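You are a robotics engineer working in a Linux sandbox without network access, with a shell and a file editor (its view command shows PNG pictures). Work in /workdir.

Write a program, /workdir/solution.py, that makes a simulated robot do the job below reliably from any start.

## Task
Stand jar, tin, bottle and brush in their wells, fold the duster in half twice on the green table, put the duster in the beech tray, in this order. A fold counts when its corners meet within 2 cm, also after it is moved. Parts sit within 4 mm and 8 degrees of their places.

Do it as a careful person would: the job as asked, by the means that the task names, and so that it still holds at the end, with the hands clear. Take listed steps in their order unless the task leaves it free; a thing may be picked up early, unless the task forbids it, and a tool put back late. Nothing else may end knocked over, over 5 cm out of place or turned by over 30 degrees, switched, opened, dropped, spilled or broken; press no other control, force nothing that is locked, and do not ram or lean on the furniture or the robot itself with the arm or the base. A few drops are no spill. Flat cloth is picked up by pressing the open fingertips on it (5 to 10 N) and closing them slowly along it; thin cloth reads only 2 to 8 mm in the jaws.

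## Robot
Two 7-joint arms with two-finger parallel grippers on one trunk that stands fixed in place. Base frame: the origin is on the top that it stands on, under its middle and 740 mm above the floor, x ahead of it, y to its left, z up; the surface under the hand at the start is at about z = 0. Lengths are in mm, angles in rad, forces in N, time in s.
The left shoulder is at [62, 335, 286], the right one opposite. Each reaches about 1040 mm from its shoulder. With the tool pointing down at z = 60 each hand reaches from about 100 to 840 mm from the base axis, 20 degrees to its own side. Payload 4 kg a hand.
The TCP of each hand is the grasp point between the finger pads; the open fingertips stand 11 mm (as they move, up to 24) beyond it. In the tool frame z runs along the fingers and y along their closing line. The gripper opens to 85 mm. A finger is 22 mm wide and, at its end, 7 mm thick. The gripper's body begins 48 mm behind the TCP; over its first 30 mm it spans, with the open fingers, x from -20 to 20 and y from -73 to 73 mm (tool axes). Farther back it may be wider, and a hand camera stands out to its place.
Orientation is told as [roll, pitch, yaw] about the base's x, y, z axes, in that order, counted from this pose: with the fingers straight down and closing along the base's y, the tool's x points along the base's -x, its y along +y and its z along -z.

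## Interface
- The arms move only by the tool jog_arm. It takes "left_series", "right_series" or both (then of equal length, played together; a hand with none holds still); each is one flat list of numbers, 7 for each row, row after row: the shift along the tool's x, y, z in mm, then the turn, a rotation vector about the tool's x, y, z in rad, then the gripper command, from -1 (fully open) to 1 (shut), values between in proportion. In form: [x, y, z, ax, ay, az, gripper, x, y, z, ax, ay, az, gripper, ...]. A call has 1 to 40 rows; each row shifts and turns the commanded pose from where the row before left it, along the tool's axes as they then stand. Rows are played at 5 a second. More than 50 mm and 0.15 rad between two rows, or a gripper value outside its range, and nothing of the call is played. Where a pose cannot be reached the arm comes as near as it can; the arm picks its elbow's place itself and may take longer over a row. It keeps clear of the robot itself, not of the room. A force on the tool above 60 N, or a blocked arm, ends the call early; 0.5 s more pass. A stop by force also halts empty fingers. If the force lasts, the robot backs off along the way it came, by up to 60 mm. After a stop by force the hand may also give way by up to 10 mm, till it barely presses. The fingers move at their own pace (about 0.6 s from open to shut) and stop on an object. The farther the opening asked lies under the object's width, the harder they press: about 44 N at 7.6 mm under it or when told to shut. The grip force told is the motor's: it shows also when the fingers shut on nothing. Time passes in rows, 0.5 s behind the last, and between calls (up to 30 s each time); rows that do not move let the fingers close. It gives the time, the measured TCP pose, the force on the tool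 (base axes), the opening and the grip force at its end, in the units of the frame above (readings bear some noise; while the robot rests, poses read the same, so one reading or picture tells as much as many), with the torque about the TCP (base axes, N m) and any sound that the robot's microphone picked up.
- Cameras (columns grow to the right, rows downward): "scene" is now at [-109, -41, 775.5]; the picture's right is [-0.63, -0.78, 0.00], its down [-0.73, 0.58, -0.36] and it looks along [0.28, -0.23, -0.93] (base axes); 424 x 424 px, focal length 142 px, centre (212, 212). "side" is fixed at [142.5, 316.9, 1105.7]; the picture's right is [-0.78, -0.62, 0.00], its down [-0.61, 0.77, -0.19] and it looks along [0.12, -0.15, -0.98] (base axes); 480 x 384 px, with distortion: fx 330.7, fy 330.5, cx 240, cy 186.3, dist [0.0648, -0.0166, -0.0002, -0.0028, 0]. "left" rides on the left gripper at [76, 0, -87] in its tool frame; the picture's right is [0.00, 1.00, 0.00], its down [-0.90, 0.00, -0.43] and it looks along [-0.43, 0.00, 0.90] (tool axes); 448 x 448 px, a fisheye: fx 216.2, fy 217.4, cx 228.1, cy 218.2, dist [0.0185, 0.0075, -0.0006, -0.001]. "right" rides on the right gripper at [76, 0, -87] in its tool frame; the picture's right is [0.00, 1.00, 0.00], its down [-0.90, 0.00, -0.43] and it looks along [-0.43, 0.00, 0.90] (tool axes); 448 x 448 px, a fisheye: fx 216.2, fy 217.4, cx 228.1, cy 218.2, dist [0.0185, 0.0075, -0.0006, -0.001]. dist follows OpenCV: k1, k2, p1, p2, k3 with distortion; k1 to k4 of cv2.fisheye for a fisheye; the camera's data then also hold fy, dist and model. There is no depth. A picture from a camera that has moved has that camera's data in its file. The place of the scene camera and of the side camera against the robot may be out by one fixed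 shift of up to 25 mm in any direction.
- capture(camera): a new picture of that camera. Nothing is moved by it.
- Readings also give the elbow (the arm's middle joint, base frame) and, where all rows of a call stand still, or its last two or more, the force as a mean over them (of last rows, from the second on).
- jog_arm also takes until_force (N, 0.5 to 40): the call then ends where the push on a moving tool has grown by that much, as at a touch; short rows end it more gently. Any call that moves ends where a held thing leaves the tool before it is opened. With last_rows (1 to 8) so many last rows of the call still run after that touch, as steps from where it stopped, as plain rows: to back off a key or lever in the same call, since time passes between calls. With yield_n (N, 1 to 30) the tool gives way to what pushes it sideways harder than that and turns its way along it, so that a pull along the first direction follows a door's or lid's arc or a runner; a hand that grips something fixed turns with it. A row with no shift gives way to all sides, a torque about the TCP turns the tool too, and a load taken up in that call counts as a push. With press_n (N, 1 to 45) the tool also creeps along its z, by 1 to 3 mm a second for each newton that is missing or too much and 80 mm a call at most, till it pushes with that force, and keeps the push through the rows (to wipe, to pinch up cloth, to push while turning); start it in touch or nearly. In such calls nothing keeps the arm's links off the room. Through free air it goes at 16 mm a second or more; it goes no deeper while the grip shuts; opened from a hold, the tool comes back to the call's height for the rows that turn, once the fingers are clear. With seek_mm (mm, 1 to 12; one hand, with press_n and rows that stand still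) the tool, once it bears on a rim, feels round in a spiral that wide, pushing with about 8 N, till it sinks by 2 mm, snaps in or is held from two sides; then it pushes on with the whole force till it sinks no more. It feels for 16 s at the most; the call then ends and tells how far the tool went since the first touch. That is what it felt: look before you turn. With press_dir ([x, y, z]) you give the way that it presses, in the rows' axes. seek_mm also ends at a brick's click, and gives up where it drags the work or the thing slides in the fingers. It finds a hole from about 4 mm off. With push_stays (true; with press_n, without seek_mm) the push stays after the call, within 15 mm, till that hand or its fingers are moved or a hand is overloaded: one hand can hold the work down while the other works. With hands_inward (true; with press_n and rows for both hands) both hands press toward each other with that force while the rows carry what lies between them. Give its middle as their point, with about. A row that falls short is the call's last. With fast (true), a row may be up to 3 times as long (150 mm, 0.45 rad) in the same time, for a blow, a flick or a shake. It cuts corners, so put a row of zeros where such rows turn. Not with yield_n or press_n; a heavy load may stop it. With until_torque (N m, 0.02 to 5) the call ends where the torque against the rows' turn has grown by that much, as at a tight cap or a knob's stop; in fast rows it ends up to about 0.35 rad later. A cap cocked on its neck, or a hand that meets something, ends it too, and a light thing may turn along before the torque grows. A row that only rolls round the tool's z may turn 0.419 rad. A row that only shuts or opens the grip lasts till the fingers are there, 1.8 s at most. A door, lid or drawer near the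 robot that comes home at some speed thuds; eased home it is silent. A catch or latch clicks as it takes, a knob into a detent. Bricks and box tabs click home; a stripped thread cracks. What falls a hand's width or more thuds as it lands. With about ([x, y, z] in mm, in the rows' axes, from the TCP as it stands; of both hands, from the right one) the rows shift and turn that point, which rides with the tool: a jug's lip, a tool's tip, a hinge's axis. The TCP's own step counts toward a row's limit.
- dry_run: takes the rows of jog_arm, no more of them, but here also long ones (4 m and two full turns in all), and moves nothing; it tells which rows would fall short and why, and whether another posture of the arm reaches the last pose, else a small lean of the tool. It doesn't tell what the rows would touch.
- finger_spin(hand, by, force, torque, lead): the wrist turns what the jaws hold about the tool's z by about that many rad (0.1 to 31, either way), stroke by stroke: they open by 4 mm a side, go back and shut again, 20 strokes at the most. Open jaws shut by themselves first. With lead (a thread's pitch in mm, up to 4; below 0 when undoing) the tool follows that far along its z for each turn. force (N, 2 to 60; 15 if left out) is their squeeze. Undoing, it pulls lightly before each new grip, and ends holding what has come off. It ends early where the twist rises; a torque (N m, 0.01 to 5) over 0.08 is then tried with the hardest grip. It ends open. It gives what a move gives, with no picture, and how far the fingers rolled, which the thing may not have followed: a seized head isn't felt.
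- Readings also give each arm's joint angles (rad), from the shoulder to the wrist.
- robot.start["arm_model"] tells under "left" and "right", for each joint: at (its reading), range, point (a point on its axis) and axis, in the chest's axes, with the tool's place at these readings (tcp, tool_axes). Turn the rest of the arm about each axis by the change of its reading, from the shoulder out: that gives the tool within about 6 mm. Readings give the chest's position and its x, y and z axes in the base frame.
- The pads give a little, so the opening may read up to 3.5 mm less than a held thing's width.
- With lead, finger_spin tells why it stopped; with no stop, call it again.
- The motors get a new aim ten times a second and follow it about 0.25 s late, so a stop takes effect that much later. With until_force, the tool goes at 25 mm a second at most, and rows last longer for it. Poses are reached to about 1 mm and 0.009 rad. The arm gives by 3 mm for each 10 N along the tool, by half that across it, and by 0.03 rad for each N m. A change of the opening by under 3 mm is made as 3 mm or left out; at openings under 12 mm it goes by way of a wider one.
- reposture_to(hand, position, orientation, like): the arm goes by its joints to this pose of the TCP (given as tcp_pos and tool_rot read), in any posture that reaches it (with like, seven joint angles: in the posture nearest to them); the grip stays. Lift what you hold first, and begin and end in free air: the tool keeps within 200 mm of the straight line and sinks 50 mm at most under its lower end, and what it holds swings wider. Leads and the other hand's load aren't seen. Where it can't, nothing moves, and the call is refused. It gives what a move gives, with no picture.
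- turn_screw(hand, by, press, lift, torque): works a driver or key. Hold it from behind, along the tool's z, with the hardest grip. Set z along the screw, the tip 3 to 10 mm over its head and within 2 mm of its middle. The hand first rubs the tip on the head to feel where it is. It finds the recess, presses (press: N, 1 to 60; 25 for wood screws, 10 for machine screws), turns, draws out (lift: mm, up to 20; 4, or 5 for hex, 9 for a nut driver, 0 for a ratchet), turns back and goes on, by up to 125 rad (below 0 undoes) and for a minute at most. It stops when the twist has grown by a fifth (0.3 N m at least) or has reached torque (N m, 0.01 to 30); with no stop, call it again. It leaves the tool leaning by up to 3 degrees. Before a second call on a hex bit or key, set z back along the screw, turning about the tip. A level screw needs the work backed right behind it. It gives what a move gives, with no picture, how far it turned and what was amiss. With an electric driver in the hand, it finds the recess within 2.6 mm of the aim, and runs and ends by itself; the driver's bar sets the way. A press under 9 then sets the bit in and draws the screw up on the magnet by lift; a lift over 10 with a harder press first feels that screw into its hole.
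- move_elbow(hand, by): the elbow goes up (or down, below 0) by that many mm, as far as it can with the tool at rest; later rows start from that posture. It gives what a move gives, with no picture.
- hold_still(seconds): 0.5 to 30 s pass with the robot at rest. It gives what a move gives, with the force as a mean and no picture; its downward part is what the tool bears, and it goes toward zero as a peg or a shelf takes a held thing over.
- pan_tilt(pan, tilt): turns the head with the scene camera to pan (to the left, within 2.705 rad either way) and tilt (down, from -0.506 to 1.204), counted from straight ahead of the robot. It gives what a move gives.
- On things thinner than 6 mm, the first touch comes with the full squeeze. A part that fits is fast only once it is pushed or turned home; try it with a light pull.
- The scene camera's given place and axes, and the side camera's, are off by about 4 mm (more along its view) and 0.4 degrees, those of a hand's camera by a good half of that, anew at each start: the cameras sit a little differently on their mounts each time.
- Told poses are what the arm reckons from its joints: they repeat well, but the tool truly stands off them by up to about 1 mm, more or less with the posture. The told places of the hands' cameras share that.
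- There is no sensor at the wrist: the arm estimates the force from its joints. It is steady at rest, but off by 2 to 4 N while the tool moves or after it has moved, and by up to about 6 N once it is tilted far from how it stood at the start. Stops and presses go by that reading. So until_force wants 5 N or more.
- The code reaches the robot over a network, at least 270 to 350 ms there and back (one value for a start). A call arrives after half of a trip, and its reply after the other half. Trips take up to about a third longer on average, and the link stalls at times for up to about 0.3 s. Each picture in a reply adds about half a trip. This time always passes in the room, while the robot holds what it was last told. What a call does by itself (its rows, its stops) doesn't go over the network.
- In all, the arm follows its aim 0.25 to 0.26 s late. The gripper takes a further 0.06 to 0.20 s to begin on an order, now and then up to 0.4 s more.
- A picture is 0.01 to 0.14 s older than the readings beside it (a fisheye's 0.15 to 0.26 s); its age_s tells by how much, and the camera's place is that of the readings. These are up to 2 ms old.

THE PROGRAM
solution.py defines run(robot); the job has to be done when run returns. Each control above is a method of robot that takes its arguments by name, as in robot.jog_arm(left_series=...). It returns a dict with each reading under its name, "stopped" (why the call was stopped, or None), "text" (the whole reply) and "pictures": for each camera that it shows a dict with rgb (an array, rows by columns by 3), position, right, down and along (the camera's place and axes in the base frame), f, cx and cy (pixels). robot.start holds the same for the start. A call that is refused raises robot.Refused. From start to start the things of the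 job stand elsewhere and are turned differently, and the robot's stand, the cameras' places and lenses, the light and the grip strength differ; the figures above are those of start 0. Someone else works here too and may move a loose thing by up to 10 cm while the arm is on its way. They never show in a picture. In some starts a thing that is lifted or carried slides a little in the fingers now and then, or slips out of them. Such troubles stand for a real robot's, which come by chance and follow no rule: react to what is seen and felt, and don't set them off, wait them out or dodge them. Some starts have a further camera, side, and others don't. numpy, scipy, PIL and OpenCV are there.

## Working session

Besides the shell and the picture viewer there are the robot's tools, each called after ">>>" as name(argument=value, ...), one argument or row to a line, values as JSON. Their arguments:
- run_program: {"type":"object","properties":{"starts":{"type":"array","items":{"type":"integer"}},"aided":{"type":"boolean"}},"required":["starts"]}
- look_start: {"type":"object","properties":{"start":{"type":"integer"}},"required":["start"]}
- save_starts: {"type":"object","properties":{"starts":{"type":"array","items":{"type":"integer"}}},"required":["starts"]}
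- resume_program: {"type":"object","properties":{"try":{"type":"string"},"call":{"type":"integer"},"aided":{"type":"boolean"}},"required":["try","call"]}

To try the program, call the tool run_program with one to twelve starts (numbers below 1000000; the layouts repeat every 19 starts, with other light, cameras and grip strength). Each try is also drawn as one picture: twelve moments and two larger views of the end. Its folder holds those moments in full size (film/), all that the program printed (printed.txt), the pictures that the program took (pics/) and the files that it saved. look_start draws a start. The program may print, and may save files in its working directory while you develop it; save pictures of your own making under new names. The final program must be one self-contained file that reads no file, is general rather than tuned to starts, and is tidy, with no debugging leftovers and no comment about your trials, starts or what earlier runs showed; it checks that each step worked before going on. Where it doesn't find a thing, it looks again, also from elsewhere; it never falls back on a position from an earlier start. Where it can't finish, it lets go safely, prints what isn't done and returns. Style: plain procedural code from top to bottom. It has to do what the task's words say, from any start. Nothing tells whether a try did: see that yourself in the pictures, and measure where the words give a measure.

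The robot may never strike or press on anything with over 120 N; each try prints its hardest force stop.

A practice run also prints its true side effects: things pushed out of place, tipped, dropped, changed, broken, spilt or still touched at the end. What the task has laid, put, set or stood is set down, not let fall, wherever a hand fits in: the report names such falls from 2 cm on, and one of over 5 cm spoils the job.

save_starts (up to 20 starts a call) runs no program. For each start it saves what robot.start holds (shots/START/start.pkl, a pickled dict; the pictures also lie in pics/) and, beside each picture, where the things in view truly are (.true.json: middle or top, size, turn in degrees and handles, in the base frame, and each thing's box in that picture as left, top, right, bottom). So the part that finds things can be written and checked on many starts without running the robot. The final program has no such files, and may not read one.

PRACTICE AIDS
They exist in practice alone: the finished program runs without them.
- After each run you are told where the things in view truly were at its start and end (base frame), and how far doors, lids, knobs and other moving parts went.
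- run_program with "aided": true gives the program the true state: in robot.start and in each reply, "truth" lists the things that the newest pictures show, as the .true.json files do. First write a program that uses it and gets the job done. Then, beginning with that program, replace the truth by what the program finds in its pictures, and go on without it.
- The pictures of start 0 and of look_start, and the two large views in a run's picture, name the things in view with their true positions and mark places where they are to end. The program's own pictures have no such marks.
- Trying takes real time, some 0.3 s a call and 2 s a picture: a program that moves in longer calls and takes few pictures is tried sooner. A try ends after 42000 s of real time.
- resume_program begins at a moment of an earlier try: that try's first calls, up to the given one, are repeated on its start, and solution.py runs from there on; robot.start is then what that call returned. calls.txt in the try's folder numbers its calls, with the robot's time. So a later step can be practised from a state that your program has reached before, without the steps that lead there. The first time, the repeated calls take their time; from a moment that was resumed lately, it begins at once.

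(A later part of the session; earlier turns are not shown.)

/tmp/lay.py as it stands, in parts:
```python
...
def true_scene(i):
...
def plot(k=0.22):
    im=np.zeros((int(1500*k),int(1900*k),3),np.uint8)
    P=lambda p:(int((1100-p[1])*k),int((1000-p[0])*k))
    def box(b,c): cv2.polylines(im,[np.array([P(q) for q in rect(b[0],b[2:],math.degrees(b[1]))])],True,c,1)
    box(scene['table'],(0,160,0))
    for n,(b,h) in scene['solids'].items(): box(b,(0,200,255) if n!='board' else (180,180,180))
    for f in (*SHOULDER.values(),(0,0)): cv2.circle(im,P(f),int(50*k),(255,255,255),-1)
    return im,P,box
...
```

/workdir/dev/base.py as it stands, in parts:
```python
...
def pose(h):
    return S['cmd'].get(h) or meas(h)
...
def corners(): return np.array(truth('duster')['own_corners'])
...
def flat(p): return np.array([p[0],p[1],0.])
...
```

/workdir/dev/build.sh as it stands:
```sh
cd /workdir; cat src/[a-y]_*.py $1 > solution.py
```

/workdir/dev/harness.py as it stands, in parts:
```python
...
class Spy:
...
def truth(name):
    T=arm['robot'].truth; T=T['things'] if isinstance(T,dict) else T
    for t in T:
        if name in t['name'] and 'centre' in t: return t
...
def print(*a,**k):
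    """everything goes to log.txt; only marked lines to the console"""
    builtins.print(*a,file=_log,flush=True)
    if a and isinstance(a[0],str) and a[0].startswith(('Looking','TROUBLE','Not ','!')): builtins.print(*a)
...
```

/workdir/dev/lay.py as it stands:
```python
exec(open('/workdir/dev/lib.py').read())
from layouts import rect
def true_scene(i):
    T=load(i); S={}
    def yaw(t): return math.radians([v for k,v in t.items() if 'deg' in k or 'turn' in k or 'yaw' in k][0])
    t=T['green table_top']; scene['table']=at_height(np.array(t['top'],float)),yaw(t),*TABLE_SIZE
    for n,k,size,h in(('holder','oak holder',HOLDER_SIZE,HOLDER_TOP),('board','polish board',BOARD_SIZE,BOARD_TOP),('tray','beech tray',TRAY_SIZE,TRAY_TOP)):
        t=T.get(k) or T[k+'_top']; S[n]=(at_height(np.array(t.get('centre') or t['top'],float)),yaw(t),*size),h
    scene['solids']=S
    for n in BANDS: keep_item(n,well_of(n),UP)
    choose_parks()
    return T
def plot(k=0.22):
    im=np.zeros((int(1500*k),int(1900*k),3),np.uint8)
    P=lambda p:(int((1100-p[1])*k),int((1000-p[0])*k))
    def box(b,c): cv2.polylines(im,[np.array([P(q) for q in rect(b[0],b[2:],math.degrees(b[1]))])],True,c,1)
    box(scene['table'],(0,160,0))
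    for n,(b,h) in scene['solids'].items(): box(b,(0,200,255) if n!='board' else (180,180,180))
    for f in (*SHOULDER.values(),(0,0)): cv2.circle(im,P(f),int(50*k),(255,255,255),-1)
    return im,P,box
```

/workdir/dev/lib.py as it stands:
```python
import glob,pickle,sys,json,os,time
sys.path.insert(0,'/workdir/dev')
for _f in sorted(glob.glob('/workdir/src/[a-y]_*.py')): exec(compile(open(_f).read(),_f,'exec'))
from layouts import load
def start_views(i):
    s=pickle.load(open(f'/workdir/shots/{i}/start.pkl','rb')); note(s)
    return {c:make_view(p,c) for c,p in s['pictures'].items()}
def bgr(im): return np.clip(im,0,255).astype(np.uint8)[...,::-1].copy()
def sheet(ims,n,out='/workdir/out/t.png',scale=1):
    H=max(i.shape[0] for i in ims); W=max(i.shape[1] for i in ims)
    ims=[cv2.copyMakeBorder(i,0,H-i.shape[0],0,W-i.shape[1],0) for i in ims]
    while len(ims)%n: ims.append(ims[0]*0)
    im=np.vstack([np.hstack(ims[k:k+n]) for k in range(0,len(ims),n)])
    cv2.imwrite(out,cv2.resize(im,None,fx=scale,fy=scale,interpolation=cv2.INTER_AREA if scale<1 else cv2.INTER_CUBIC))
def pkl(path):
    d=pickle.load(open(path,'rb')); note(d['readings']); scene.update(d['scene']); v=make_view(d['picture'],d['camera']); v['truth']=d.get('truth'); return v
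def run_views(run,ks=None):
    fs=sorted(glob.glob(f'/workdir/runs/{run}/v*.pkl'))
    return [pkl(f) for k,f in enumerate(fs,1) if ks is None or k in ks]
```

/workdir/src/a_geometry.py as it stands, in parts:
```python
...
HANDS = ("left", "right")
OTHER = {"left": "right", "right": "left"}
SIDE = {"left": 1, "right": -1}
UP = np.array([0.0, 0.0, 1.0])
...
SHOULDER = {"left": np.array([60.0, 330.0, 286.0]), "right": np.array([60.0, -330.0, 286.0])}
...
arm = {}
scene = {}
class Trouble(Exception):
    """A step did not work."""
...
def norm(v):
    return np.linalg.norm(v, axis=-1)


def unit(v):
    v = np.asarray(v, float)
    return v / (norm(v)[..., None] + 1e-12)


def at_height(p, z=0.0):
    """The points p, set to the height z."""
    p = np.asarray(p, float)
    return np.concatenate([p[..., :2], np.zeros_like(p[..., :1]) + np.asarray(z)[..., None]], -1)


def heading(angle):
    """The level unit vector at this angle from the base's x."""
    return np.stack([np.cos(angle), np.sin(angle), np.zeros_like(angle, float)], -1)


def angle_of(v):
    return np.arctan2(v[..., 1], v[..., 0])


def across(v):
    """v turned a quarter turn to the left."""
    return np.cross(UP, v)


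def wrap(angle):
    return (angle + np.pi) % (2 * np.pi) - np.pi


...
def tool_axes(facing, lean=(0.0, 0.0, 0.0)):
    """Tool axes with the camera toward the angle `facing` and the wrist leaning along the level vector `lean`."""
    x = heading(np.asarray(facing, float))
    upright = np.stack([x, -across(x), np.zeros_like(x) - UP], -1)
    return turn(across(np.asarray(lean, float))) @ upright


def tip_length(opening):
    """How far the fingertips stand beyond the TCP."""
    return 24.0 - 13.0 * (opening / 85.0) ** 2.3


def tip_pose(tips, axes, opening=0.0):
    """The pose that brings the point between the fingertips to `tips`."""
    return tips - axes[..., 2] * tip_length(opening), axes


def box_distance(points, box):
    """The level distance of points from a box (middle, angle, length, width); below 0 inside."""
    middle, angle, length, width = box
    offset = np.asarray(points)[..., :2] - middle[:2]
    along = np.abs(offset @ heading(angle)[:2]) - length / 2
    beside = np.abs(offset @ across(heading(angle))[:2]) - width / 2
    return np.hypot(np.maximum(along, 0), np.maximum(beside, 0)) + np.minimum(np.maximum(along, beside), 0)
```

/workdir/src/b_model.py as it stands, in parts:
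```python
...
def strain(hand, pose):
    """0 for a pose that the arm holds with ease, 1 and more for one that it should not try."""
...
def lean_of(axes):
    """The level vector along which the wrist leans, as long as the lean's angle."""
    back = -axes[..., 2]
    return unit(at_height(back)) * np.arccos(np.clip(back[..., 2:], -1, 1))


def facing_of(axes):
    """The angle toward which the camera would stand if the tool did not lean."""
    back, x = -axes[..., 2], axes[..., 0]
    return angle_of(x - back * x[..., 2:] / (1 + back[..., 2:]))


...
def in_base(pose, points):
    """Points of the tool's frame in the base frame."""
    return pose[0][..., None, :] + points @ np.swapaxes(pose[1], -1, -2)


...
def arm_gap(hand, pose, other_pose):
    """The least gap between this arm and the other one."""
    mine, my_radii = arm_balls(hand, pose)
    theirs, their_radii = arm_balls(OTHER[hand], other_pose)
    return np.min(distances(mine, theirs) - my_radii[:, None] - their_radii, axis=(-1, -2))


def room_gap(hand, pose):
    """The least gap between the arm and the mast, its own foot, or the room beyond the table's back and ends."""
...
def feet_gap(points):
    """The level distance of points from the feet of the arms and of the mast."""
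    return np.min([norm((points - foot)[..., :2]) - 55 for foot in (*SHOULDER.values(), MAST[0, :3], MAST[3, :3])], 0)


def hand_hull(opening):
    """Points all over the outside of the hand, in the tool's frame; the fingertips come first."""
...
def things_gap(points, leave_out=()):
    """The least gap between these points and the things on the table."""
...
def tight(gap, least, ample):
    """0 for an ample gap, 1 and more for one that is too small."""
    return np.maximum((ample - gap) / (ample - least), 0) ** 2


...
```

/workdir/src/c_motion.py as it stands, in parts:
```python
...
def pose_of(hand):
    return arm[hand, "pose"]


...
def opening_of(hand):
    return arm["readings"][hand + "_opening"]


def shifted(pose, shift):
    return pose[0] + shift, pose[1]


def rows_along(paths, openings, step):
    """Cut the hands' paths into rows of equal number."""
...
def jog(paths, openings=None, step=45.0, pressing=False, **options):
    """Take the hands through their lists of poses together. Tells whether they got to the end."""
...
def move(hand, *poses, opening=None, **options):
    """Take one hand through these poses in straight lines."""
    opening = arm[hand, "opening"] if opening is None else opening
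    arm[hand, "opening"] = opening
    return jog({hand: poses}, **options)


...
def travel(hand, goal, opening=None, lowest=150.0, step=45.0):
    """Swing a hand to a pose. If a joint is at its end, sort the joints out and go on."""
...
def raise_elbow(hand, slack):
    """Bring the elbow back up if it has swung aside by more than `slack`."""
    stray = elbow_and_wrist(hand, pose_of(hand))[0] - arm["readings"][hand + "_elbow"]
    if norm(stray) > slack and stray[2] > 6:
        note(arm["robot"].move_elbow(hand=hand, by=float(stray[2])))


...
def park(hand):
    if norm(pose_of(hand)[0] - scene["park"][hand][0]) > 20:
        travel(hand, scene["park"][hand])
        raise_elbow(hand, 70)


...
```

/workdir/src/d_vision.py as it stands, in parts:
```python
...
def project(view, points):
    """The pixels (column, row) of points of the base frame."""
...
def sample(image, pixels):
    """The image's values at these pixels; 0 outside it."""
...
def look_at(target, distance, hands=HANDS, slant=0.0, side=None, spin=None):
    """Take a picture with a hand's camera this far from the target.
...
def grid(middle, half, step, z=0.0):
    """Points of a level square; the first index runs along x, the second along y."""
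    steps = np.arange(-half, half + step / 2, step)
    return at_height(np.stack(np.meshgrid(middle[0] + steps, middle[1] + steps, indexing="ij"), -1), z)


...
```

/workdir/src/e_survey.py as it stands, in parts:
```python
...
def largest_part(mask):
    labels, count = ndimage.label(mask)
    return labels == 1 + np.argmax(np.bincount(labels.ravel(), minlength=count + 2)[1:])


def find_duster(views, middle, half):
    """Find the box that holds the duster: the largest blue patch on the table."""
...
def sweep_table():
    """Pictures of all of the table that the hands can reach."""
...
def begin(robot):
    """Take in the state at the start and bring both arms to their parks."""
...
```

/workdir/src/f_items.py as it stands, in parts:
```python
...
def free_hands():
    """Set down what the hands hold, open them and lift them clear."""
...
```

View /workdir/out/t.png

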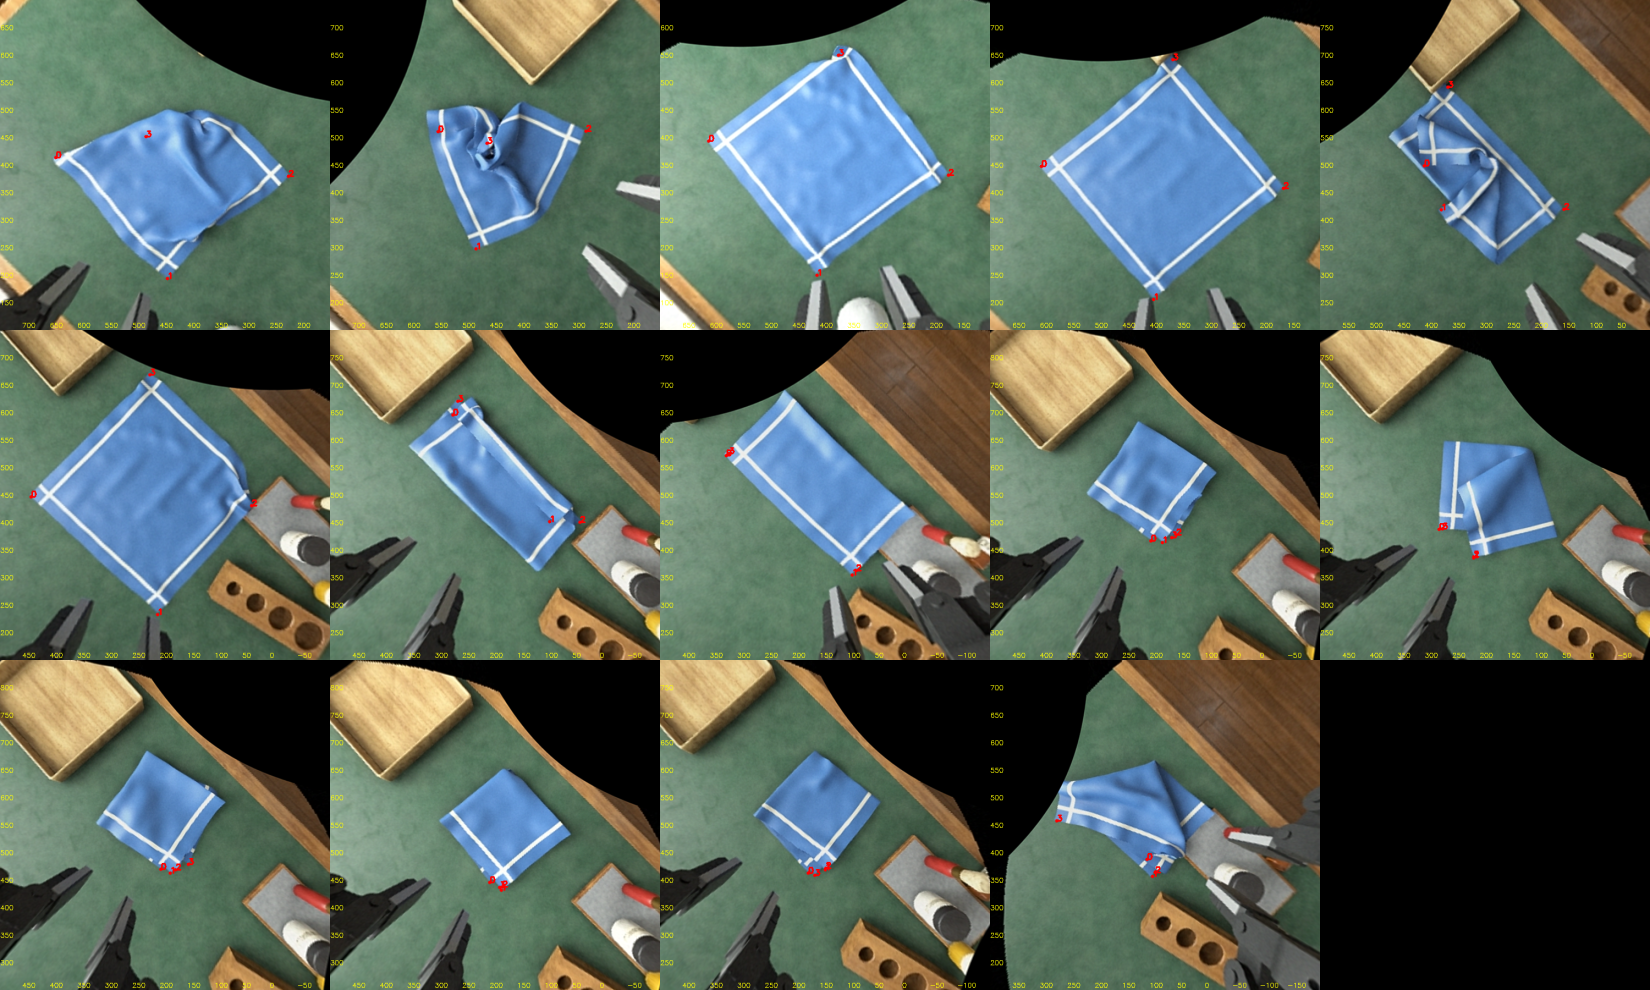

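```bash
cd /workdir; cat > dev/x4.py <<'E'
def run(robot):
    import re
    spy=Spy(robot); begin(spy)
    for (L,e_ang,tw,lean) in (((420,60),np.pi/2,0,0.25),((420,60),np.pi/2,np.pi,0.0),((400,330),0.9,0,0.1),((330,-120),2.4,0,0.1)):
        e=heading(e_ang); tl=np.array([*L,150.])
        park('right'); travel('left',tip_pose(tl,tool_axes(e_ang+tw,e*lean)),opening=40.)
        raise_elbow('left',20)
        for tw2 in (np.pi,0):
          for lean2 in (0.0,0.3):
            R=tool_axes(e_ang+tw2,-e*lean2)
            try: travel('right',tip_pose(tl-e*290,R),opening=40.)
            except Trouble as t: print('!',t); continue
            raise_elbow('right',40)
            ds=np.arange(280,30,-10); path=[tip_pose(tl-e*d,R) for d in ds]
            rows=rows_along({'right':path},{'right':[40.]*len(ds)},45)['right']
            r=robot.dry_run(right_series=[float(v) for row in rows for v in row])
            m=re.search(r'row (\d+)',r['text']); k=int(m.group(1))-1 if m else -1
            print('!',L,e_ang,'twists',round(tw,1),round(tw2,1),'leans',lean,lean2,'d',ds[k],'gap',round(float(arm_gap('right',path[k],pose_of('left')))),re.findall(r'would meet[^;).]*|joint [^;).]*',r['text'])[:1])
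E
sh dev/build.sh "dev/harness.py dev/x4.py"
```

```text
(no output)
```

>>> run_program(
  starts=[2],
  aided=true,
)

```text
start 2: the program ran to its end; ended at 147 s after 54 calls; force stops 0; side effects: none; picture: runs/030_start2/film.png
truly, at the start (base frame, mm): oak holder middle [260.0, 60.0, 14.0], turned -51.0 degrees; beeswax jar middle [456.0, 116.0, 35.0], turned -144.0 degrees; polish tin middle [418.0, -67.0, 43.0], turned -46.0 degrees; oil bottle middle [546.0, -15.0, 15.0], turned -92.0 degrees; stubby brush middle [468.0, 34.0, 53.0], turned 96.0 degrees; duster middle [151.0, 599.0, 26.0], its own corners [[111.0, 634.0, 1.0], [185.0, 680.0, 4.0], [239.0, 646.0, 1.0], [103.0, 578.0, 35.0]], 15% lying open; green table top [165.0, 110.0, 0.0], turned 90.0 degrees; beech tray top [426.0, 533.0, 4.0], turned 80.0 degrees; beech tray middle [426.0, 533.0, 13.0], turned 80.0 degrees; polish board middle [445.0, 30.0, 4.0], turned 90.0 degrees
truly, at the end (base frame, mm): oak holder middle [260.0, 60.0, 14.0], turned -51.0 degrees; beeswax jar middle [456.0, 116.0, 35.0], turned -144.0 degrees; polish tin middle [418.0, -67.0, 43.0], turned -46.0 degrees; oil bottle middle [546.0, -15.0, 15.0], turned -92.0 degrees; stubby brush middle [468.0, 34.0, 53.0], turned 96.0 degrees; duster middle [151.0, 599.0, 26.0], its own corners [[111.0, 634.0, 1.0], [185.0, 680.0, 4.0], [239.0, 646.0, 1.0], [103.0, 578.0, 35.0]], 15% lying open; green table top [165.0, 110.0, 0.0], turned 90.0 degrees; beech tray top [426.0, 533.0, 4.0], turned 80.0 degrees; polish board middle [445.0, 30.0, 4.0], turned 90.0 degrees
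! (420, 60) 1.5707963267948966 twists 0 3.1 leans 0.25 0.0 d 40 gap -37 []
! (420, 60) 1.5707963267948966 twists 0 3.1 leans 0.25 0.3 d 40 gap -18 []
! (420, 60) 1.5707963267948966 twists 0 0 leans 0.25 0.0 d 40 gap -46 []
! (420, 60) 1.5707963267948966 twists 0 0 leans 0.25 0.3 d 40 gap -32 []
! (420, 60) 1.5707963267948966 twists 3.1 3.1 leans 0.0 0.0 d 90 gap -41 ['would meet the other arm']
! (420, 60) 1.5707963267948966 twists 3.1 3.1 leans 0.0 0.3 d 40 gap -50 []
! (420, 60) 1.5707963267948966 twists 3.1 0 leans 0.0 0.0 d 80 gap -44 ['would meet the other arm']
! (420, 60) 1.5707963267948966 twists 3.1 0 leans 0.0 0.3 d 40 gap -60 []
! (400, 330) 0.9 twists 0 3.1 leans 0.1 0.0 d 50 gap -37 ['would meet the other arm']
! (400, 330) 0.9 twists 0 3.1 leans 0.1 0.3 d 40 gap -36 []
! (400, 330) 0.9 twists 0 0 leans 0.1 0.0 d 50 gap -37 ['would meet the other arm']
! (400, 330) 0.9 twists 0 0 leans 0.1 0.3 d 40 gap -47 []
! (330, -120) 2.4 twists 0 3.1 leans 0.1 0.0 d 60 gap -40 ['would meet the other arm']
! (330, -120) 2.4 twists 0 3.1 leans 0.1 0.3 d 40 gap -36 []
! (330, -120) 2.4 twists 0 0 leans 0.1 0.0 d 60 gap -45 ['would meet the other arm']
! (330, -120) 2.4 twists 0 0 leans 0.1 0.3 d 40 gap -47 []
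```

```bash
cd /workdir; cat > src/g_duster_sight.py <<'E'


# ---------------------------------------------------------------- seeing the duster

# The duster is a square with a white stripe along each edge; near each corner two stripes cross.
DUSTER, HEM = 310.0, 22.0
CROSSES_APART = DUSTER - 2 * HEM
STRIPE_ANGLES = np.radians(np.arange(0, 180, 5))


def slid(image, offset):
    """The image of a 2 mm grid, read at this offset from each of its points."""
    matrix = np.float32([[1, 0, offset[1] / 2], [0, 1, offset[0] / 2]])
    return cv2.warpAffine(image, matrix, image.shape[::-1], flags=cv2.INTER_LINEAR | cv2.WARP_INVERSE_MAP)


def read_at(sight, image, points):
    """The values of one of the sight's images at these points."""
    return sample(image, (np.asarray(points) - sight["points"][0, 0])[..., 1::-1] / 2)


def stripes_of(redness, blue):
    """For each direction, how surely each point lies on a light stripe with blue cloth on both sides."""
    maps = []
    for way in heading(STRIPE_ANGLES):
        line, blue_line = (sum(slid(image, way * s) for s in (-4, 0, 4)) / 3 for image in (redness, blue))
        sides = across(way) * 10, -across(way) * 10
        ridge = line - np.maximum(*(slid(line, side) for side in sides))
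        maps.append(np.clip(ridge / 0.3, 0, 1) * np.minimum(*(slid(blue_line, side) for side in sides)))
    return maps


def crosses_of(sight):
    """The corners that lie open, best first: (score, the cross's place, the two directions of its long arms)."""
    stripes, count = sight["stripes"], len(STRIPE_ANGLES)
    arms = []
    for index, way in enumerate(heading(np.r_[STRIPE_ANGLES, STRIPE_ANGLES + np.pi])):
        exact = stripes[index % count]
        loose = ndimage.maximum_filter(np.max([stripes[(index + turn_by) % count] for turn_by in (-2, 0, 2)], 0), 3)
        long_arm = (slid(loose, way * 30) + slid(loose, way * 44)) / 2
        arms.append((slid(exact, way * -14) + 0.02) * (slid(exact, way * 14) + 0.02) * (0.15 + 0.85 * long_arm)
                    * (1 - 0.8 * slid(exact, way * -36)))
    scores = np.array([(arms[index] * arms[(index + count // 2) % (2 * count)]) ** 0.25 for index in range(2 * count)])
    best, turns = scores.max(0) * sight["mask"], scores.argmax(0)
    crosses = []
    while best.max() > 0.35 and len(crosses) < 5:
        index = np.unravel_index(np.argmax(best), best.shape)
        distance = norm(sight["points"] - sight["points"][index])
        weights = np.maximum(best - 0.6 * best[index], 0) * (distance < 7)
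        way = heading(turns[index] * np.pi / count)
        crosses.append((float(best[index]), at_height(np.tensordot(weights, sight["points"], 2) / weights.sum()),
                        np.array([way, across(way)])))
        best = best * (distance > 18)
    return crosses


def read_duster(view, middle, z=3.0):
    """What a view shows of the duster: its outline, its stripes and its open corners."""
    points = grid(middle, 320, 2, z)
    pixels = project(view, points)
    seen = sample(view["free"], pixels) > 0.9
    blue = (sample(view["blue"], pixels) * (seen & (box_distance(points, scene["table"]) < 80))).astype(np.float32)
    sight = {"points": points, "view": view, "stripes": stripes_of(sample(np.log(view["rgb"][..., 0] + 6), pixels), blue)}
    white = sample(view["pale"], pixels) > 0.5
    disc = cv2.getStructuringElement(cv2.MORPH_ELLIPSE, (9, 9))
    mask = cv2.morphologyEx(cv2.medianBlur((blue > 0.5).astype(np.uint8), 3), cv2.MORPH_CLOSE, disc)
    sight["mask"] = mask = ndimage.binary_fill_holes(largest_part(mask))
    sight["area"] = 4.0 * mask.sum() / DUSTER ** 2
    if sight["area"] < 0.05:
        raise Trouble("the duster is not where it was")
    sight["whole"] = seen[ndimage.binary_dilation(mask, iterations=3)].all() and not (mask[[0, -1]].any() or mask[:, [0, -1]].any())
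    sight["outline"] = at_height(points[mask & ~ndimage.binary_erosion(mask)])
    centre, size, degrees = cv2.minAreaRect(sight["outline"][:, :2].astype(np.float32))
    sight["box"] = at_height(centre), math.radians(degrees), *size
    sight["crosses"] = crosses_of(sight)
    return sight


def look_at_duster(distance=400.0):
    """Look straight down on all of the duster."""
    for _ in range(3):
        middle = scene["solids"]["duster"][0][0]
        sight = read_duster(look_at(middle, distance, [hand for hand in HANDS if (hand, "mount") in scene]), middle)
        scene["solids"]["duster"] = sight["box"], 60.0
        if sight["whole"]:
            break
        distance += 40
    report(sight)  # DEBUG
    return sight
E
cat > src/h_duster_moves.py <<'E'


# ---------------------------------------------------------------- handling the duster

PINCH_OPENING = 38.0
LEANS = np.arange(-1.2, 1.21, 0.1)
# The way of the fingertips when hanging cloth is laid down: the share of the run still to go, and of the hanging length.
LAY_CURVE = np.array([(1.0, 1.15), (0.88, 1.03), (0.61, 0.83), (0.33, 0.47), (0.1, 0.17), (0.0, 0.0)])


def reaching(hand, tips, facing, lean, way):
    """The poses with shut fingertips at `tips` that lean by `lean`, and along `way` as far as reach demands."""
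    leans = lean[..., None, :] + way[..., None, :] * LEANS[:, None]
    costs = (strain(hand, tip_pose(tips[..., None, :], tool_axes(facing[..., None], leans))) + 0.4 * LEANS ** 2
             + 9 * (norm(leans) > 0.72 + tips[..., 2:] / 600))
    return tip_pose(tips, tool_axes(facing, lean + way * LEANS[np.argmin(costs, -1)][..., None]))


def holding(hand, tips, facing, lean=np.zeros(3)):
    """The poses that hold cloth at `tips`."""
    return reaching(hand, tips, facing, lean, unit(at_height(tips - SHOULDER[hand])))


def pinching(hand, tips, facing, lean=np.zeros(3)):
    """The poses that pinch cloth at `tips`: they lean only so that both fingertips stay level."""
    return reaching(hand, tips, facing, lean, heading(facing))


def hand_cost(hand, poses):
    """How hard these poses are for one arm near the cloth; from 1 on they should not be tried."""
    points = in_base(poses, hand_hull(PINCH_OPENING)[::3])
    return (strain(hand, poses) + tight(room_gap(hand, poses), 10, 50) + 0.3 * norm(lean_of(poses[1])) ** 2
            + tight(things_gap(points, ("duster", "board")), 8, 30)
            + tight(things_gap(points, set(scene["solids"]) - {"board"}), 0, 4))


def pair_cost(poses):
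    """How hard these poses are for both arms together."""
    return (np.maximum(*(hand_cost(hand, poses[hand]) for hand in HANDS))
            + tight(arm_gap("left", poses["left"], poses["right"]), 0, 50))


def reach_cost(hand, points):
    """A rough and quick measure of how hard it is for a hand to work at these points."""
    radius = norm((points - SHOULDER[hand])[..., :2])
    return tight(radius, 170, 330) + tight(-radius, -860, -620)


def lying_cost(points):
    """How bad it is for cloth to lie at these points."""
    tall = things_gap(at_height(points, 5.0)[..., None, :], ("duster", "board"))
    costs = (tight(tall, 0, 35) + tight(feet_gap(points), -5, 30) + 0.5 * tight(-box_distance(points, scene["table"]), -15, 35)
             + 0.3 * np.minimum(tight(box_distance(points, scene["solids"]["board"][0]), 0, 20), 1.5))
    return costs.max(-1) + costs.mean(-1)


def lanes(length, width, hands):
    """Free lanes in reach of the hands: the middles of their front ends, their directions and their costs."""
    ends = grid(scene["table"][0], 750, 20).reshape(-1, 3)
    ends = ends[(lying_cost(ends[:, None]) < 2) & (np.max([reach_cost(hand, ends) for hand in hands], 0) < 1.5)]
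    back, aside = (a.ravel()[:, None] for a in np.meshgrid(np.linspace(-HEM, length, 9), np.linspace(-width / 2, width / 2, 7)))
    ways = heading(np.arange(36) * np.pi / 18)
    costs = np.array([lying_cost(ends[:, None] - way * back + across(way) * aside) for way in ways])
    return np.broadcast_to(ends, costs.shape + (3,)), np.broadcast_to(ways[:, None], costs.shape + (3,)), costs


def best_lanes(ends, ways, costs, each):
    """Keep the cheapest few lanes of each direction."""
    chosen = np.arange(len(costs))[:, None], np.argsort(costs, 1)[:, :each]
    good = costs[chosen] < costs.min() + 3
    return ends[chosen][good], ways[chosen][good], costs[chosen][good]


def laying_tips(ends, ways, hang, run, lowest=10.0):
    """The stations of the fingertips on the lanes."""
    return at_height(ends[..., None, :] - ways[..., None, :] * run * LAY_CURVE[:, :1], np.maximum(hang * LAY_CURVE[:, 1], lowest))


def tips_of(pose):
    return pose[0] + pose[1][..., 2] * tip_length(0.0)


def pinch(poses, depth):
    """Press the open fingertips on the cloth at these poses, and shut them slowly."""
    def at(hand, height, opening):
        axes = poses[hand][1]
        return tip_pose(tips_of(poses[hand]) + UP * (height + 11 * abs(axes[2, 0])), axes, opening)

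    hands = list(poses)
    if len(hands) == 1:
        park(OTHER[hands[0]])
    else:
        hands.sort(key=lambda hand: -arm_gap(hand, at(hand, 90, PINCH_OPENING), pose_of(OTHER[hand])))
        if arm_gap(hands[0], at(hands[0], 90, PINCH_OPENING), pose_of(hands[1])) < 100:
            park(hands[1])
    for hand in hands:
        travel(hand, at(hand, 90, PINCH_OPENING), opening=PINCH_OPENING)
        raise_elbow(hand, 80)
    jog({hand: [at(hand, 30, PINCH_OPENING)] for hand in hands})
    levels = dict.fromkeys(hands, -depth)
    if not jog({hand: [at(hand, -depth, PINCH_OPENING)] for hand in hands}, pressing=True, until_force=16):
        for hand in hands:
            move(hand, at(hand, -depth, PINCH_OPENING), until_force=6)
            levels[hand] = max(pose_of(hand)[0][2] - at(hand, 0, PINCH_OPENING)[0][2] - 2, -depth)
    print("pressed", levels, [arm["readings"][hand + "_contact_force"] for hand in hands])  # DEBUG
    shares = (1.0, 0.7, 0.4, 0.0, 0.0, 0.0)
    jog({hand: [at(hand, levels[hand] + 0.6 * depth * (1 - share), PINCH_OPENING * share) for share in shares] for hand in hands},
        {hand: [PINCH_OPENING * share for share in shares] for hand in hands}, pressing=True)
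    print("shut", [(opening_of(hand), arm["readings"][hand + "_contact_force"][2]) for hand in hands])  # DEBUG
    jog({hand: [at(hand, levels[hand] + height, 0.0) for height in (4, 8, 25)] for hand in hands})
    print("lifted", [opening_of(hand) for hand in hands])  # DEBUG
    check_pinch(hands)


def check_pinch(hands):
    for hand in hands:
        if opening_of(hand) < 0.5:
            raise Trouble(f"the duster is not in the {hand} hand")


def carry(paths, step):
    """Take the cloth through the hands' poses."""
    if not jog({hand: list(zip(*path)) for hand, path in paths.items()}, step=step):
        print("carry", arm["readings"]["stopped"])  # DEBUG
        if arm["readings"]["stopped"] or max(norm(pose_of(hand)[0] - path[0][-1]) for hand, path in paths.items()) > 40:
            raise Trouble(f"the duster could not be carried: {arm['readings']['stopped'] or 'out of reach'}")
    check_pinch(paths)


def let_go(hands, middle):
    """Open the fingers and draw them out of the cloth, whose middle is now about here."""
    for hand in hands:
        arm[hand, "opening"] = 30.0
    jog({hand: [shifted(pose_of(hand), UP * height) for height in (0, 0, 2, 25, 60, 100)] for hand in hands})
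    scene["solids"]["duster"] = (at_height(middle), 0.0, 250.0, 250.0), 60.0


def hang_and_lay(point, facings):
    """Lift the duster with one hand until it hangs, and draw it out on the table where both hands reach it."""
    hang = 1.33 * DUSTER
    options = []
    for hand in HANDS:
        takes = pinching(hand, np.tile(point, (len(facings), 1)), facings)
        take_costs = hand_cost(hand, takes) + 0.03 * wrap(facings - angle_of(point - SHOULDER[hand])) ** 2
        take = np.argmin(take_costs)
        if take_costs[take] > 3:
            continue
        ends, ways, costs = lanes(hang + 20, 190, [hand])
        waists = [ends - ways * 0.6 * hang + across(ways) * aside for aside in (-100, 100)]
        costs = costs + sum(reach_cost(each, waist) for each in HANDS for waist in waists) / 2
        ends, ways, costs = best_lanes(ends, ways, costs + reach_cost(hand, ends) + reach_cost(hand, ends - ways * hang), 4)
        tips = laying_tips(ends, ways, hang, hang + 90)
        for quarter in range(4):
            facing = angle_of(ways)[:, None] + quarter * np.pi / 2
            paths = holding(hand, tips, facing + 0 * tips[..., 0])
            spins = wrap(facing - angle_of(tips - SHOULDER[hand]))
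            total = costs + take_costs[take] + np.max(hand_cost(hand, paths) + 0.03 * spins ** 2, -1)
            best = np.argmin(total)
            options.append((total[best], hand, (takes[0][take], takes[1][take]), (paths[0][best], paths[1][best]),
                            ends[best] - ways[best] * hang / 2))
    if not options:
        raise Trouble("no hand can get at the duster")
    cost, hand, take, path, middle = min(options, key=lambda option: option[0])
    print("hang", hand, round(cost, 2), point.round(), "->", tips_of(path)[[0, -1]].round().tolist())  # DEBUG
    pinch({hand: take}, 1.0)
    heights = np.linspace(80, hang + 130, 6)
    inward = np.linspace(point, scene["solids"]["duster"][0][0], 6)
    carry({hand: holding(hand, at_height(inward, heights), np.full(6, facing_of(take[1])))}, 40)
    over = holding(hand, at_height(tips_of(path)[0], heights[-1]), np.array(facing_of(path[1][0])))
    travel(hand, over, lowest=min(over[0][2], pose_of(hand)[0][2]), step=40)
    check_pinch([hand])
    carry({hand: path}, 30)
    let_go([hand], middle)


def pair_takes(points, inwards, apart):
    """The ways to pinch at two points, with the fingers across the directions `inwards`.

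    Each is: its cost, the index of the left hand's point, the hands' half turns, and their poses.
    """
    takes = []
    for first, half_turns in itertools.product((0, 1), itertools.product((0, np.pi), repeat=2)):
        poses = {hand: pinching(hand, points[index], angle_of(inwards[index]) + half_turn, -apart * inwards[index])
                 for hand, index, half_turn in zip(HANDS, (first, 1 - first), half_turns)}
        takes.append((pair_cost(poses), first, half_turns, poses))
    return takes


def line_cost(middles, ways, span, apart):
    """How hard it is to pinch at both ends of these lines."""
    points = middles - ways * span / 2, middles + ways * span / 2
    return np.min([take[0] for take in pair_takes(points, (ways, -ways), apart)], 0)


def plan_pair(points, inwards, body, span, hang, run, apart, next_cost):
    """Plan to lift the cloth at two points, stretch it to `span` and lay it on a lane.

    If `body` is given, the cloth lies to that side of the points and is to trail on that side.
    """
    takes = sorted(pair_takes(points, inwards, apart), key=lambda take: take[0])
    best = {"cost": np.inf}
    if takes[0][0] > 3:
        return best
    ends, ways, costs = lanes(max(0.88 * run, hang), span + 2 * HEM, HANDS)
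    for back in (0, 0.88 * run):
        sides = [ends - ways * back + across(ways) * sign * span / 2 for sign in (1, -1)]
        costs = costs + np.minimum(*(reach_cost("left", a) + reach_cost("right", b) for a, b in (sides, sides[::-1]))) / 2
    ends, ways, costs = best_lanes(ends, ways, costs + norm(ends - np.mean(points, 0)) / 3000, 4)
    costs = costs + next_cost(ends, ways)
    lay = laying_tips(ends, ways, hang, run)
    for take_cost, first, half_turns, poses in takes[:4]:
        line = unit(points[first] - points[1 - first])
        for sign in (1, -1) if body is None else (np.sign(across(line) @ body),):
            if take_cost + costs.min() > best["cost"]:
                break
            top = at_height(np.mean(points, 0) + (0 if body is None else unit(body) * hang / 3), lay[0, 0, 2])
            shares = np.linspace(0, 1, 6)[:-1, None]
            arch = UP * 90 * (norm(lay[:, :1] - top) > 250)[..., None] * (shares > 0)
            middles = np.concatenate([top + (lay[:, :1] - top) * shares + arch, lay], 1)
            swings = wrap(angle_of(across(ways) * sign) - angle_of(line))[:, None] * np.r_[shares[:, 0], np.ones(len(LAY_CURVE))]
            lines = heading(angle_of(line) + swings)
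            paths = {hand: holding(hand, middles + lines * SIDE[hand] * span / 2, angle_of(-lines * SIDE[hand]) + half_turn,
                                   lines * SIDE[hand] * apart) for hand, half_turn in zip(HANDS, half_turns)}
            hem = (middles - UP * hang)[:, :5, None] + lines[:, :5, None] * np.linspace(-0.6, 0.6, 7)[:, None] * span
            total = (take_cost + costs + pair_cost(paths).max(-1) + 0.05 * np.abs(swings[:, -1])
                     + np.max(tight(things_gap(hem, ("duster", "board", "tray")), 0, 25) + tight(feet_gap(hem).min(-1), -10, 30), -1))
            index = np.argmin(total)
            if total[index] < best["cost"]:
                best = dict(cost=total[index], take=poses, middle=ends[index] - ways[index] * hang / 2, way=ways[index],
                            paths={hand: (path[0][index], path[1][index]) for hand, path in paths.items()})
    return best


def lift_and_lay(plan, depth):
    """Pinch with both hands, lift the cloth until it hangs, and lay it on its lane."""
    print("pair", round(plan["cost"], 2), [tips_of(plan["take"][hand]).round().tolist() for hand in HANDS], "->",  # DEBUG
          [tips_of(plan["paths"][hand])[-1].round().tolist() for hand in HANDS], plan["way"].round(2))  # DEBUG
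    pinch(plan["take"], depth)
    carry({hand: (path[0][:6], path[1][:6]) for hand, path in plan["paths"].items()}, 30)
    carry({hand: (path[0][6:], path[1][6:]) for hand, path in plan["paths"].items()}, 22)
    let_go(HANDS, plan["middle"])
E
cat > src/i_duster.py <<'E'


# ---------------------------------------------------------------- spreading, folding and putting away

def flat_square(sight):
    """The four crosses in their order round the duster if it lies flat, else None."""
    if len(sight["crosses"]) < 4:
        return None
    places = np.array([cross[1] for cross in sight["crosses"][:4]])
    places = places[np.argsort(angle_of(places - places.mean(0)))]
    sides, diagonals = norm(places - np.roll(places, 1, 0)), norm(places[:2] - places[2:])
    print("square", sides.round(), diagonals.round())  # DEBUG
    return places if np.abs(sides - CROSSES_APART).max() < 8 and abs(diagonals[0] - diagonals[1]) < 12 else None


def open_edges(sight):
    """Pairs of corners that seem to share an edge: (cost, their crosses, the arms along the edge, the cloth's side)."""
    edges = []
    for (score_a, a, arms_a), (score_b, b, arms_b) in itertools.combinations(sight["crosses"], 2):
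        line, length = unit(b - a), norm(b - a)
        along_a, along_b = np.argmax(arms_a @ line), np.argmax(arms_b @ -line)
        inwards = arms_a[along_a], arms_b[along_b]
        bodies = arms_a[1 - along_a], arms_b[1 - along_b]
        straight = min(inwards[0] @ line, inwards[1] @ -line)
        if 150 < length < CROSSES_APART + 15 and straight > 0.75:
            twisted = bodies[0] @ bodies[1] < 0
            body = sight["box"][0] - (a + b) / 2 if twisted else bodies[0] + bodies[1]
            cost = 2 - score_a - score_b + 3 * (1 - straight) + twisted + abs(length - CROSSES_APART) / 100
            edges.append((cost, (a, b), inwards, body))
    return sorted(edges, key=lambda edge: edge[0])


def loose_end(sight):
    """A corner to lift the duster by, or else the end of it that stands out most. Gives the point and the hand's facings."""
    facings = np.arange(12) * np.pi / 6
    middle = sight["box"][0]
    if sight["crosses"]:
        return max(sight["crosses"], key=lambda cross: cross[0] + norm(cross[1] - middle) / 400)[1], facings
    tip = sight["outline"][np.argmax(norm(sight["outline"] - middle))]
    near = sight["points"][sight["mask"] & (norm(sight["points"] - tip) < 45)]
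    return at_height(near.mean(0)), facings


def next_fold_cost(ends, ways):
    middles = ends - ways * CROSSES_APART / 2
    return np.minimum(*(line_cost(middles, line, CROSSES_APART + 12, 0.0) for line in (ways, across(ways))))


def spread_duster():
    """Work the duster until it lies flat. Gives its four crosses."""
    for _ in range(12):
        sight = look_at_duster()
        square = flat_square(sight)
        if square is not None:
            return square
        plans = []
        for cost, points, inwards, body in open_edges(sight)[:3]:
            plan = plan_pair(points, inwards, body, CROSSES_APART, DUSTER - HEM - 10, DUSTER + 60, 0.0, next_fold_cost)
            print("edge", round(cost, 2), round(plan["cost"], 2))  # DEBUG
            plans.append(dict(plan, cost=plan["cost"] + 2 * cost))
        plan = min(plans, key=lambda option: option["cost"], default={"cost": np.inf})
        try:
            if plan["cost"] < 8:
                lift_and_lay(plan, 1.0)
            else:
                hang_and_lay(*loose_end(sight))
        except Trouble as trouble:
            print(f"Looking again: {trouble}.")
            free_hands()
            find_duster(sweep_table(), scene["table"][0], 750)
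    raise Trouble("the duster could not be spread")
E
cat >> dev/harness.py <<'E'
def true_corners():
    t=truth('duster') if arm['robot'].truth else None
    return None if t is None else np.array(t['own_corners'])
def report(sight):
    C=true_corners(); k=arm['robot'].k
    print(f'sight v{k:03d} t={arm["readings"]["time_s"]:.0f} area {sight["area"]:.2f} whole {sight["whole"]}',[(round(c[0],2),c[1][:2].round().tolist()) for c in sight['crosses']])
    if C is not None: print('   true',C.round().tolist(),truth('duster')['lies_open'],'gaps',[round(float(norm(C[i]-C[j]))) for i in range(4) for j in range(i)])
    cv2.imwrite(f's{k:03d}.png',draw_sight(sight,C))
def draw_sight(sight,C=None):
    P=sight['points']; im=sample(sight['view']['rgb'],project(sight['view'],P)).clip(0,255).astype(np.uint8)[::-1,::-1,::-1].copy()
    px=lambda p:tuple(int(round(v)) for v in ((P[-1,-1]-p)[1::-1]/2))
    for p in sight['outline'][::3]: im[px(p)[::-1]]=(0,255,255)
    for s,p,arms in sight['crosses']:
        for a in arms: cv2.line(im,px(p),px(p+a*30),(0,0,255),1)
        cv2.putText(im,f'{s:.1f}',px(p-arms.sum(0)*25),0,.35,(255,255,255))
    for q in (C if C is not None else []): cv2.circle(im,px(q),2,(255,0,255),-1)
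    return im
E
cat > /tmp/t4.py <<'E'
exec(open('/workdir/dev/lay.py').read())
for i in (14,7,4,13,2,9,1,0,17):
    T=true_scene(i); t=time.time()
    ends,ways,costs=lanes(326,310,HANDS)
    print(i,ends.shape,round(time.time()-t,1),costs.min().round(2))
E
python /tmp/t4.py
```

```text
14 (36, 1998, 3) 2.8 0.0
7 (36, 2003, 3) 2.8 0.0
4 (36, 2064, 3) 2.8 0.0
13 (36, 2040, 3) 2.5 0.0
2 (36, 1994, 3) 2.7 0.0
9 (36, 1930, 3) 2.7 0.0
1 (36, 1857, 3) 2.5 0.0
0 (36, 2135, 3) 2.9 0.0
17 (36, 1889, 3) 2.4 0.0
```

```bash
cd /workdir; cat >> src/i_duster.py <<'E'


def plan_first_fold(square):
    """The duster is to hang from its middle line, so that its halves fall together, and to be laid down like that."""
    def next_cost(ends, ways):
        return line_cost(ends - ways * DUSTER / 4, ways, DUSTER / 2 - 38, 0.25)

    plans = []
    for corners in (square, np.roll(square, 1, 0)):
        a, b = corners[:2].mean(0), corners[2:].mean(0)
        line = unit(b - a)
        plans.append(plan_pair((a - 6 * line, b + 6 * line), (line, -line), None, norm(b - a) + 12, 150.0, 255.0, 0.0, next_cost))
    return min(plans, key=lambda plan: plan["cost"])


def plan_second_fold(a, b):
    def next_cost(ends, ways):
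        return reach_cost("left", ends - ways * DUSTER / 4) + 2 * lying_cost((ends - ways * DUSTER / 4)[:, None])

    line = unit(b - a)
    return plan_pair((a, b), (line, -line), None, norm(b - a), 150.0, 255.0, 0.25, next_cost)
E
cat > /tmp/t4.py <<'E'
exec(open('/workdir/dev/lay.py').read())
ims=[]
for i in [int(a) for a in sys.argv[1:]]:
    T=true_scene(i); t=time.time(); im,P,box=plot(0.26)
    scene['solids']['duster']=(np.array([0,0,0.]),0,1,1),60
    # a start: the best hang lane
    hang=412
    ends,ways,costs=lanes(hang+20,190,['left'])
    waists = [ends - ways * 0.6 * hang + across(ways) * aside for aside in (-100, 100)]
    costs = costs + sum(reach_cost(each, waist) for each in HANDS for waist in waists) / 2
    ends, ways, costs = best_lanes(ends, ways, costs + reach_cost('left', ends) + reach_cost('left', ends - ways * hang), 4)
    k=np.argmin(costs); e,w=ends[k],ways[k]; out=[costs[k]]
    box((e-w*hang/2,angle_of(w),hang,190),(120,60,60))
    a=e-w*370; u=unit(w+across(w)*0.6); b=a+u*250
    p=plan_pair((a,b),(u,-u),-across(u),266,278,370,0.,next_fold_cost); out.append(p['cost'])
    def show(p,L,W,c):
        box((p['middle'],angle_of(p['way']),L,W),c)
        for h,cc in zip(HANDS,((0,0,255),(0,255,0))): cv2.circle(im,P(tips_of(p['paths'][h])[-1]),3,cc,-1)
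    if np.isfinite(p['cost']):
        show(p,310,310,(255,100,0)); w=p['way']
        sq=np.array([p['middle']+133*(w*s+across(w)*r) for s,r in((1,1),(-1,1),(-1,-1),(1,-1))])
        p=plan_first_fold(sq); out.append(p['cost'])
    if np.isfinite(p['cost']):
        show(p,155,310,(255,255,0)); w=p['way']
        p=plan_second_fold(p['middle']-w*59,p['middle']+w*59); out.append(p['cost'])
    if np.isfinite(p['cost']): show(p,155,155,(255,0,255))
    print(i,np.round(out,2),round(time.time()-t),flush=True); cv2.putText(im,str(i),(5,15),0,.6,(255,255,255)); ims.append(im[40:330])
sheet(ims,3)
E
python /tmp/t4.py 14 7 4 13 2 9 1 0 17 3 8 11
```

```text
14 [ 0. inf] 4
7 [ 0. inf] 4
4 [0.1 inf] 6
13 [0.1 inf] 6
2 [0.21 1.65 0.43 0.54] 21
9 [ 0. inf] 6
1 [0.   0.51 0.06 0.05] 14
0 [ 0. inf] 3
17 [0.01 0.21 0.07 0.06] 14
3 [0.17 1.59 0.17 0.18] 15
8 [0.17 1.96 0.15 0.18] 16
11 [0.21 0.67 0.12 0.09] 15
```

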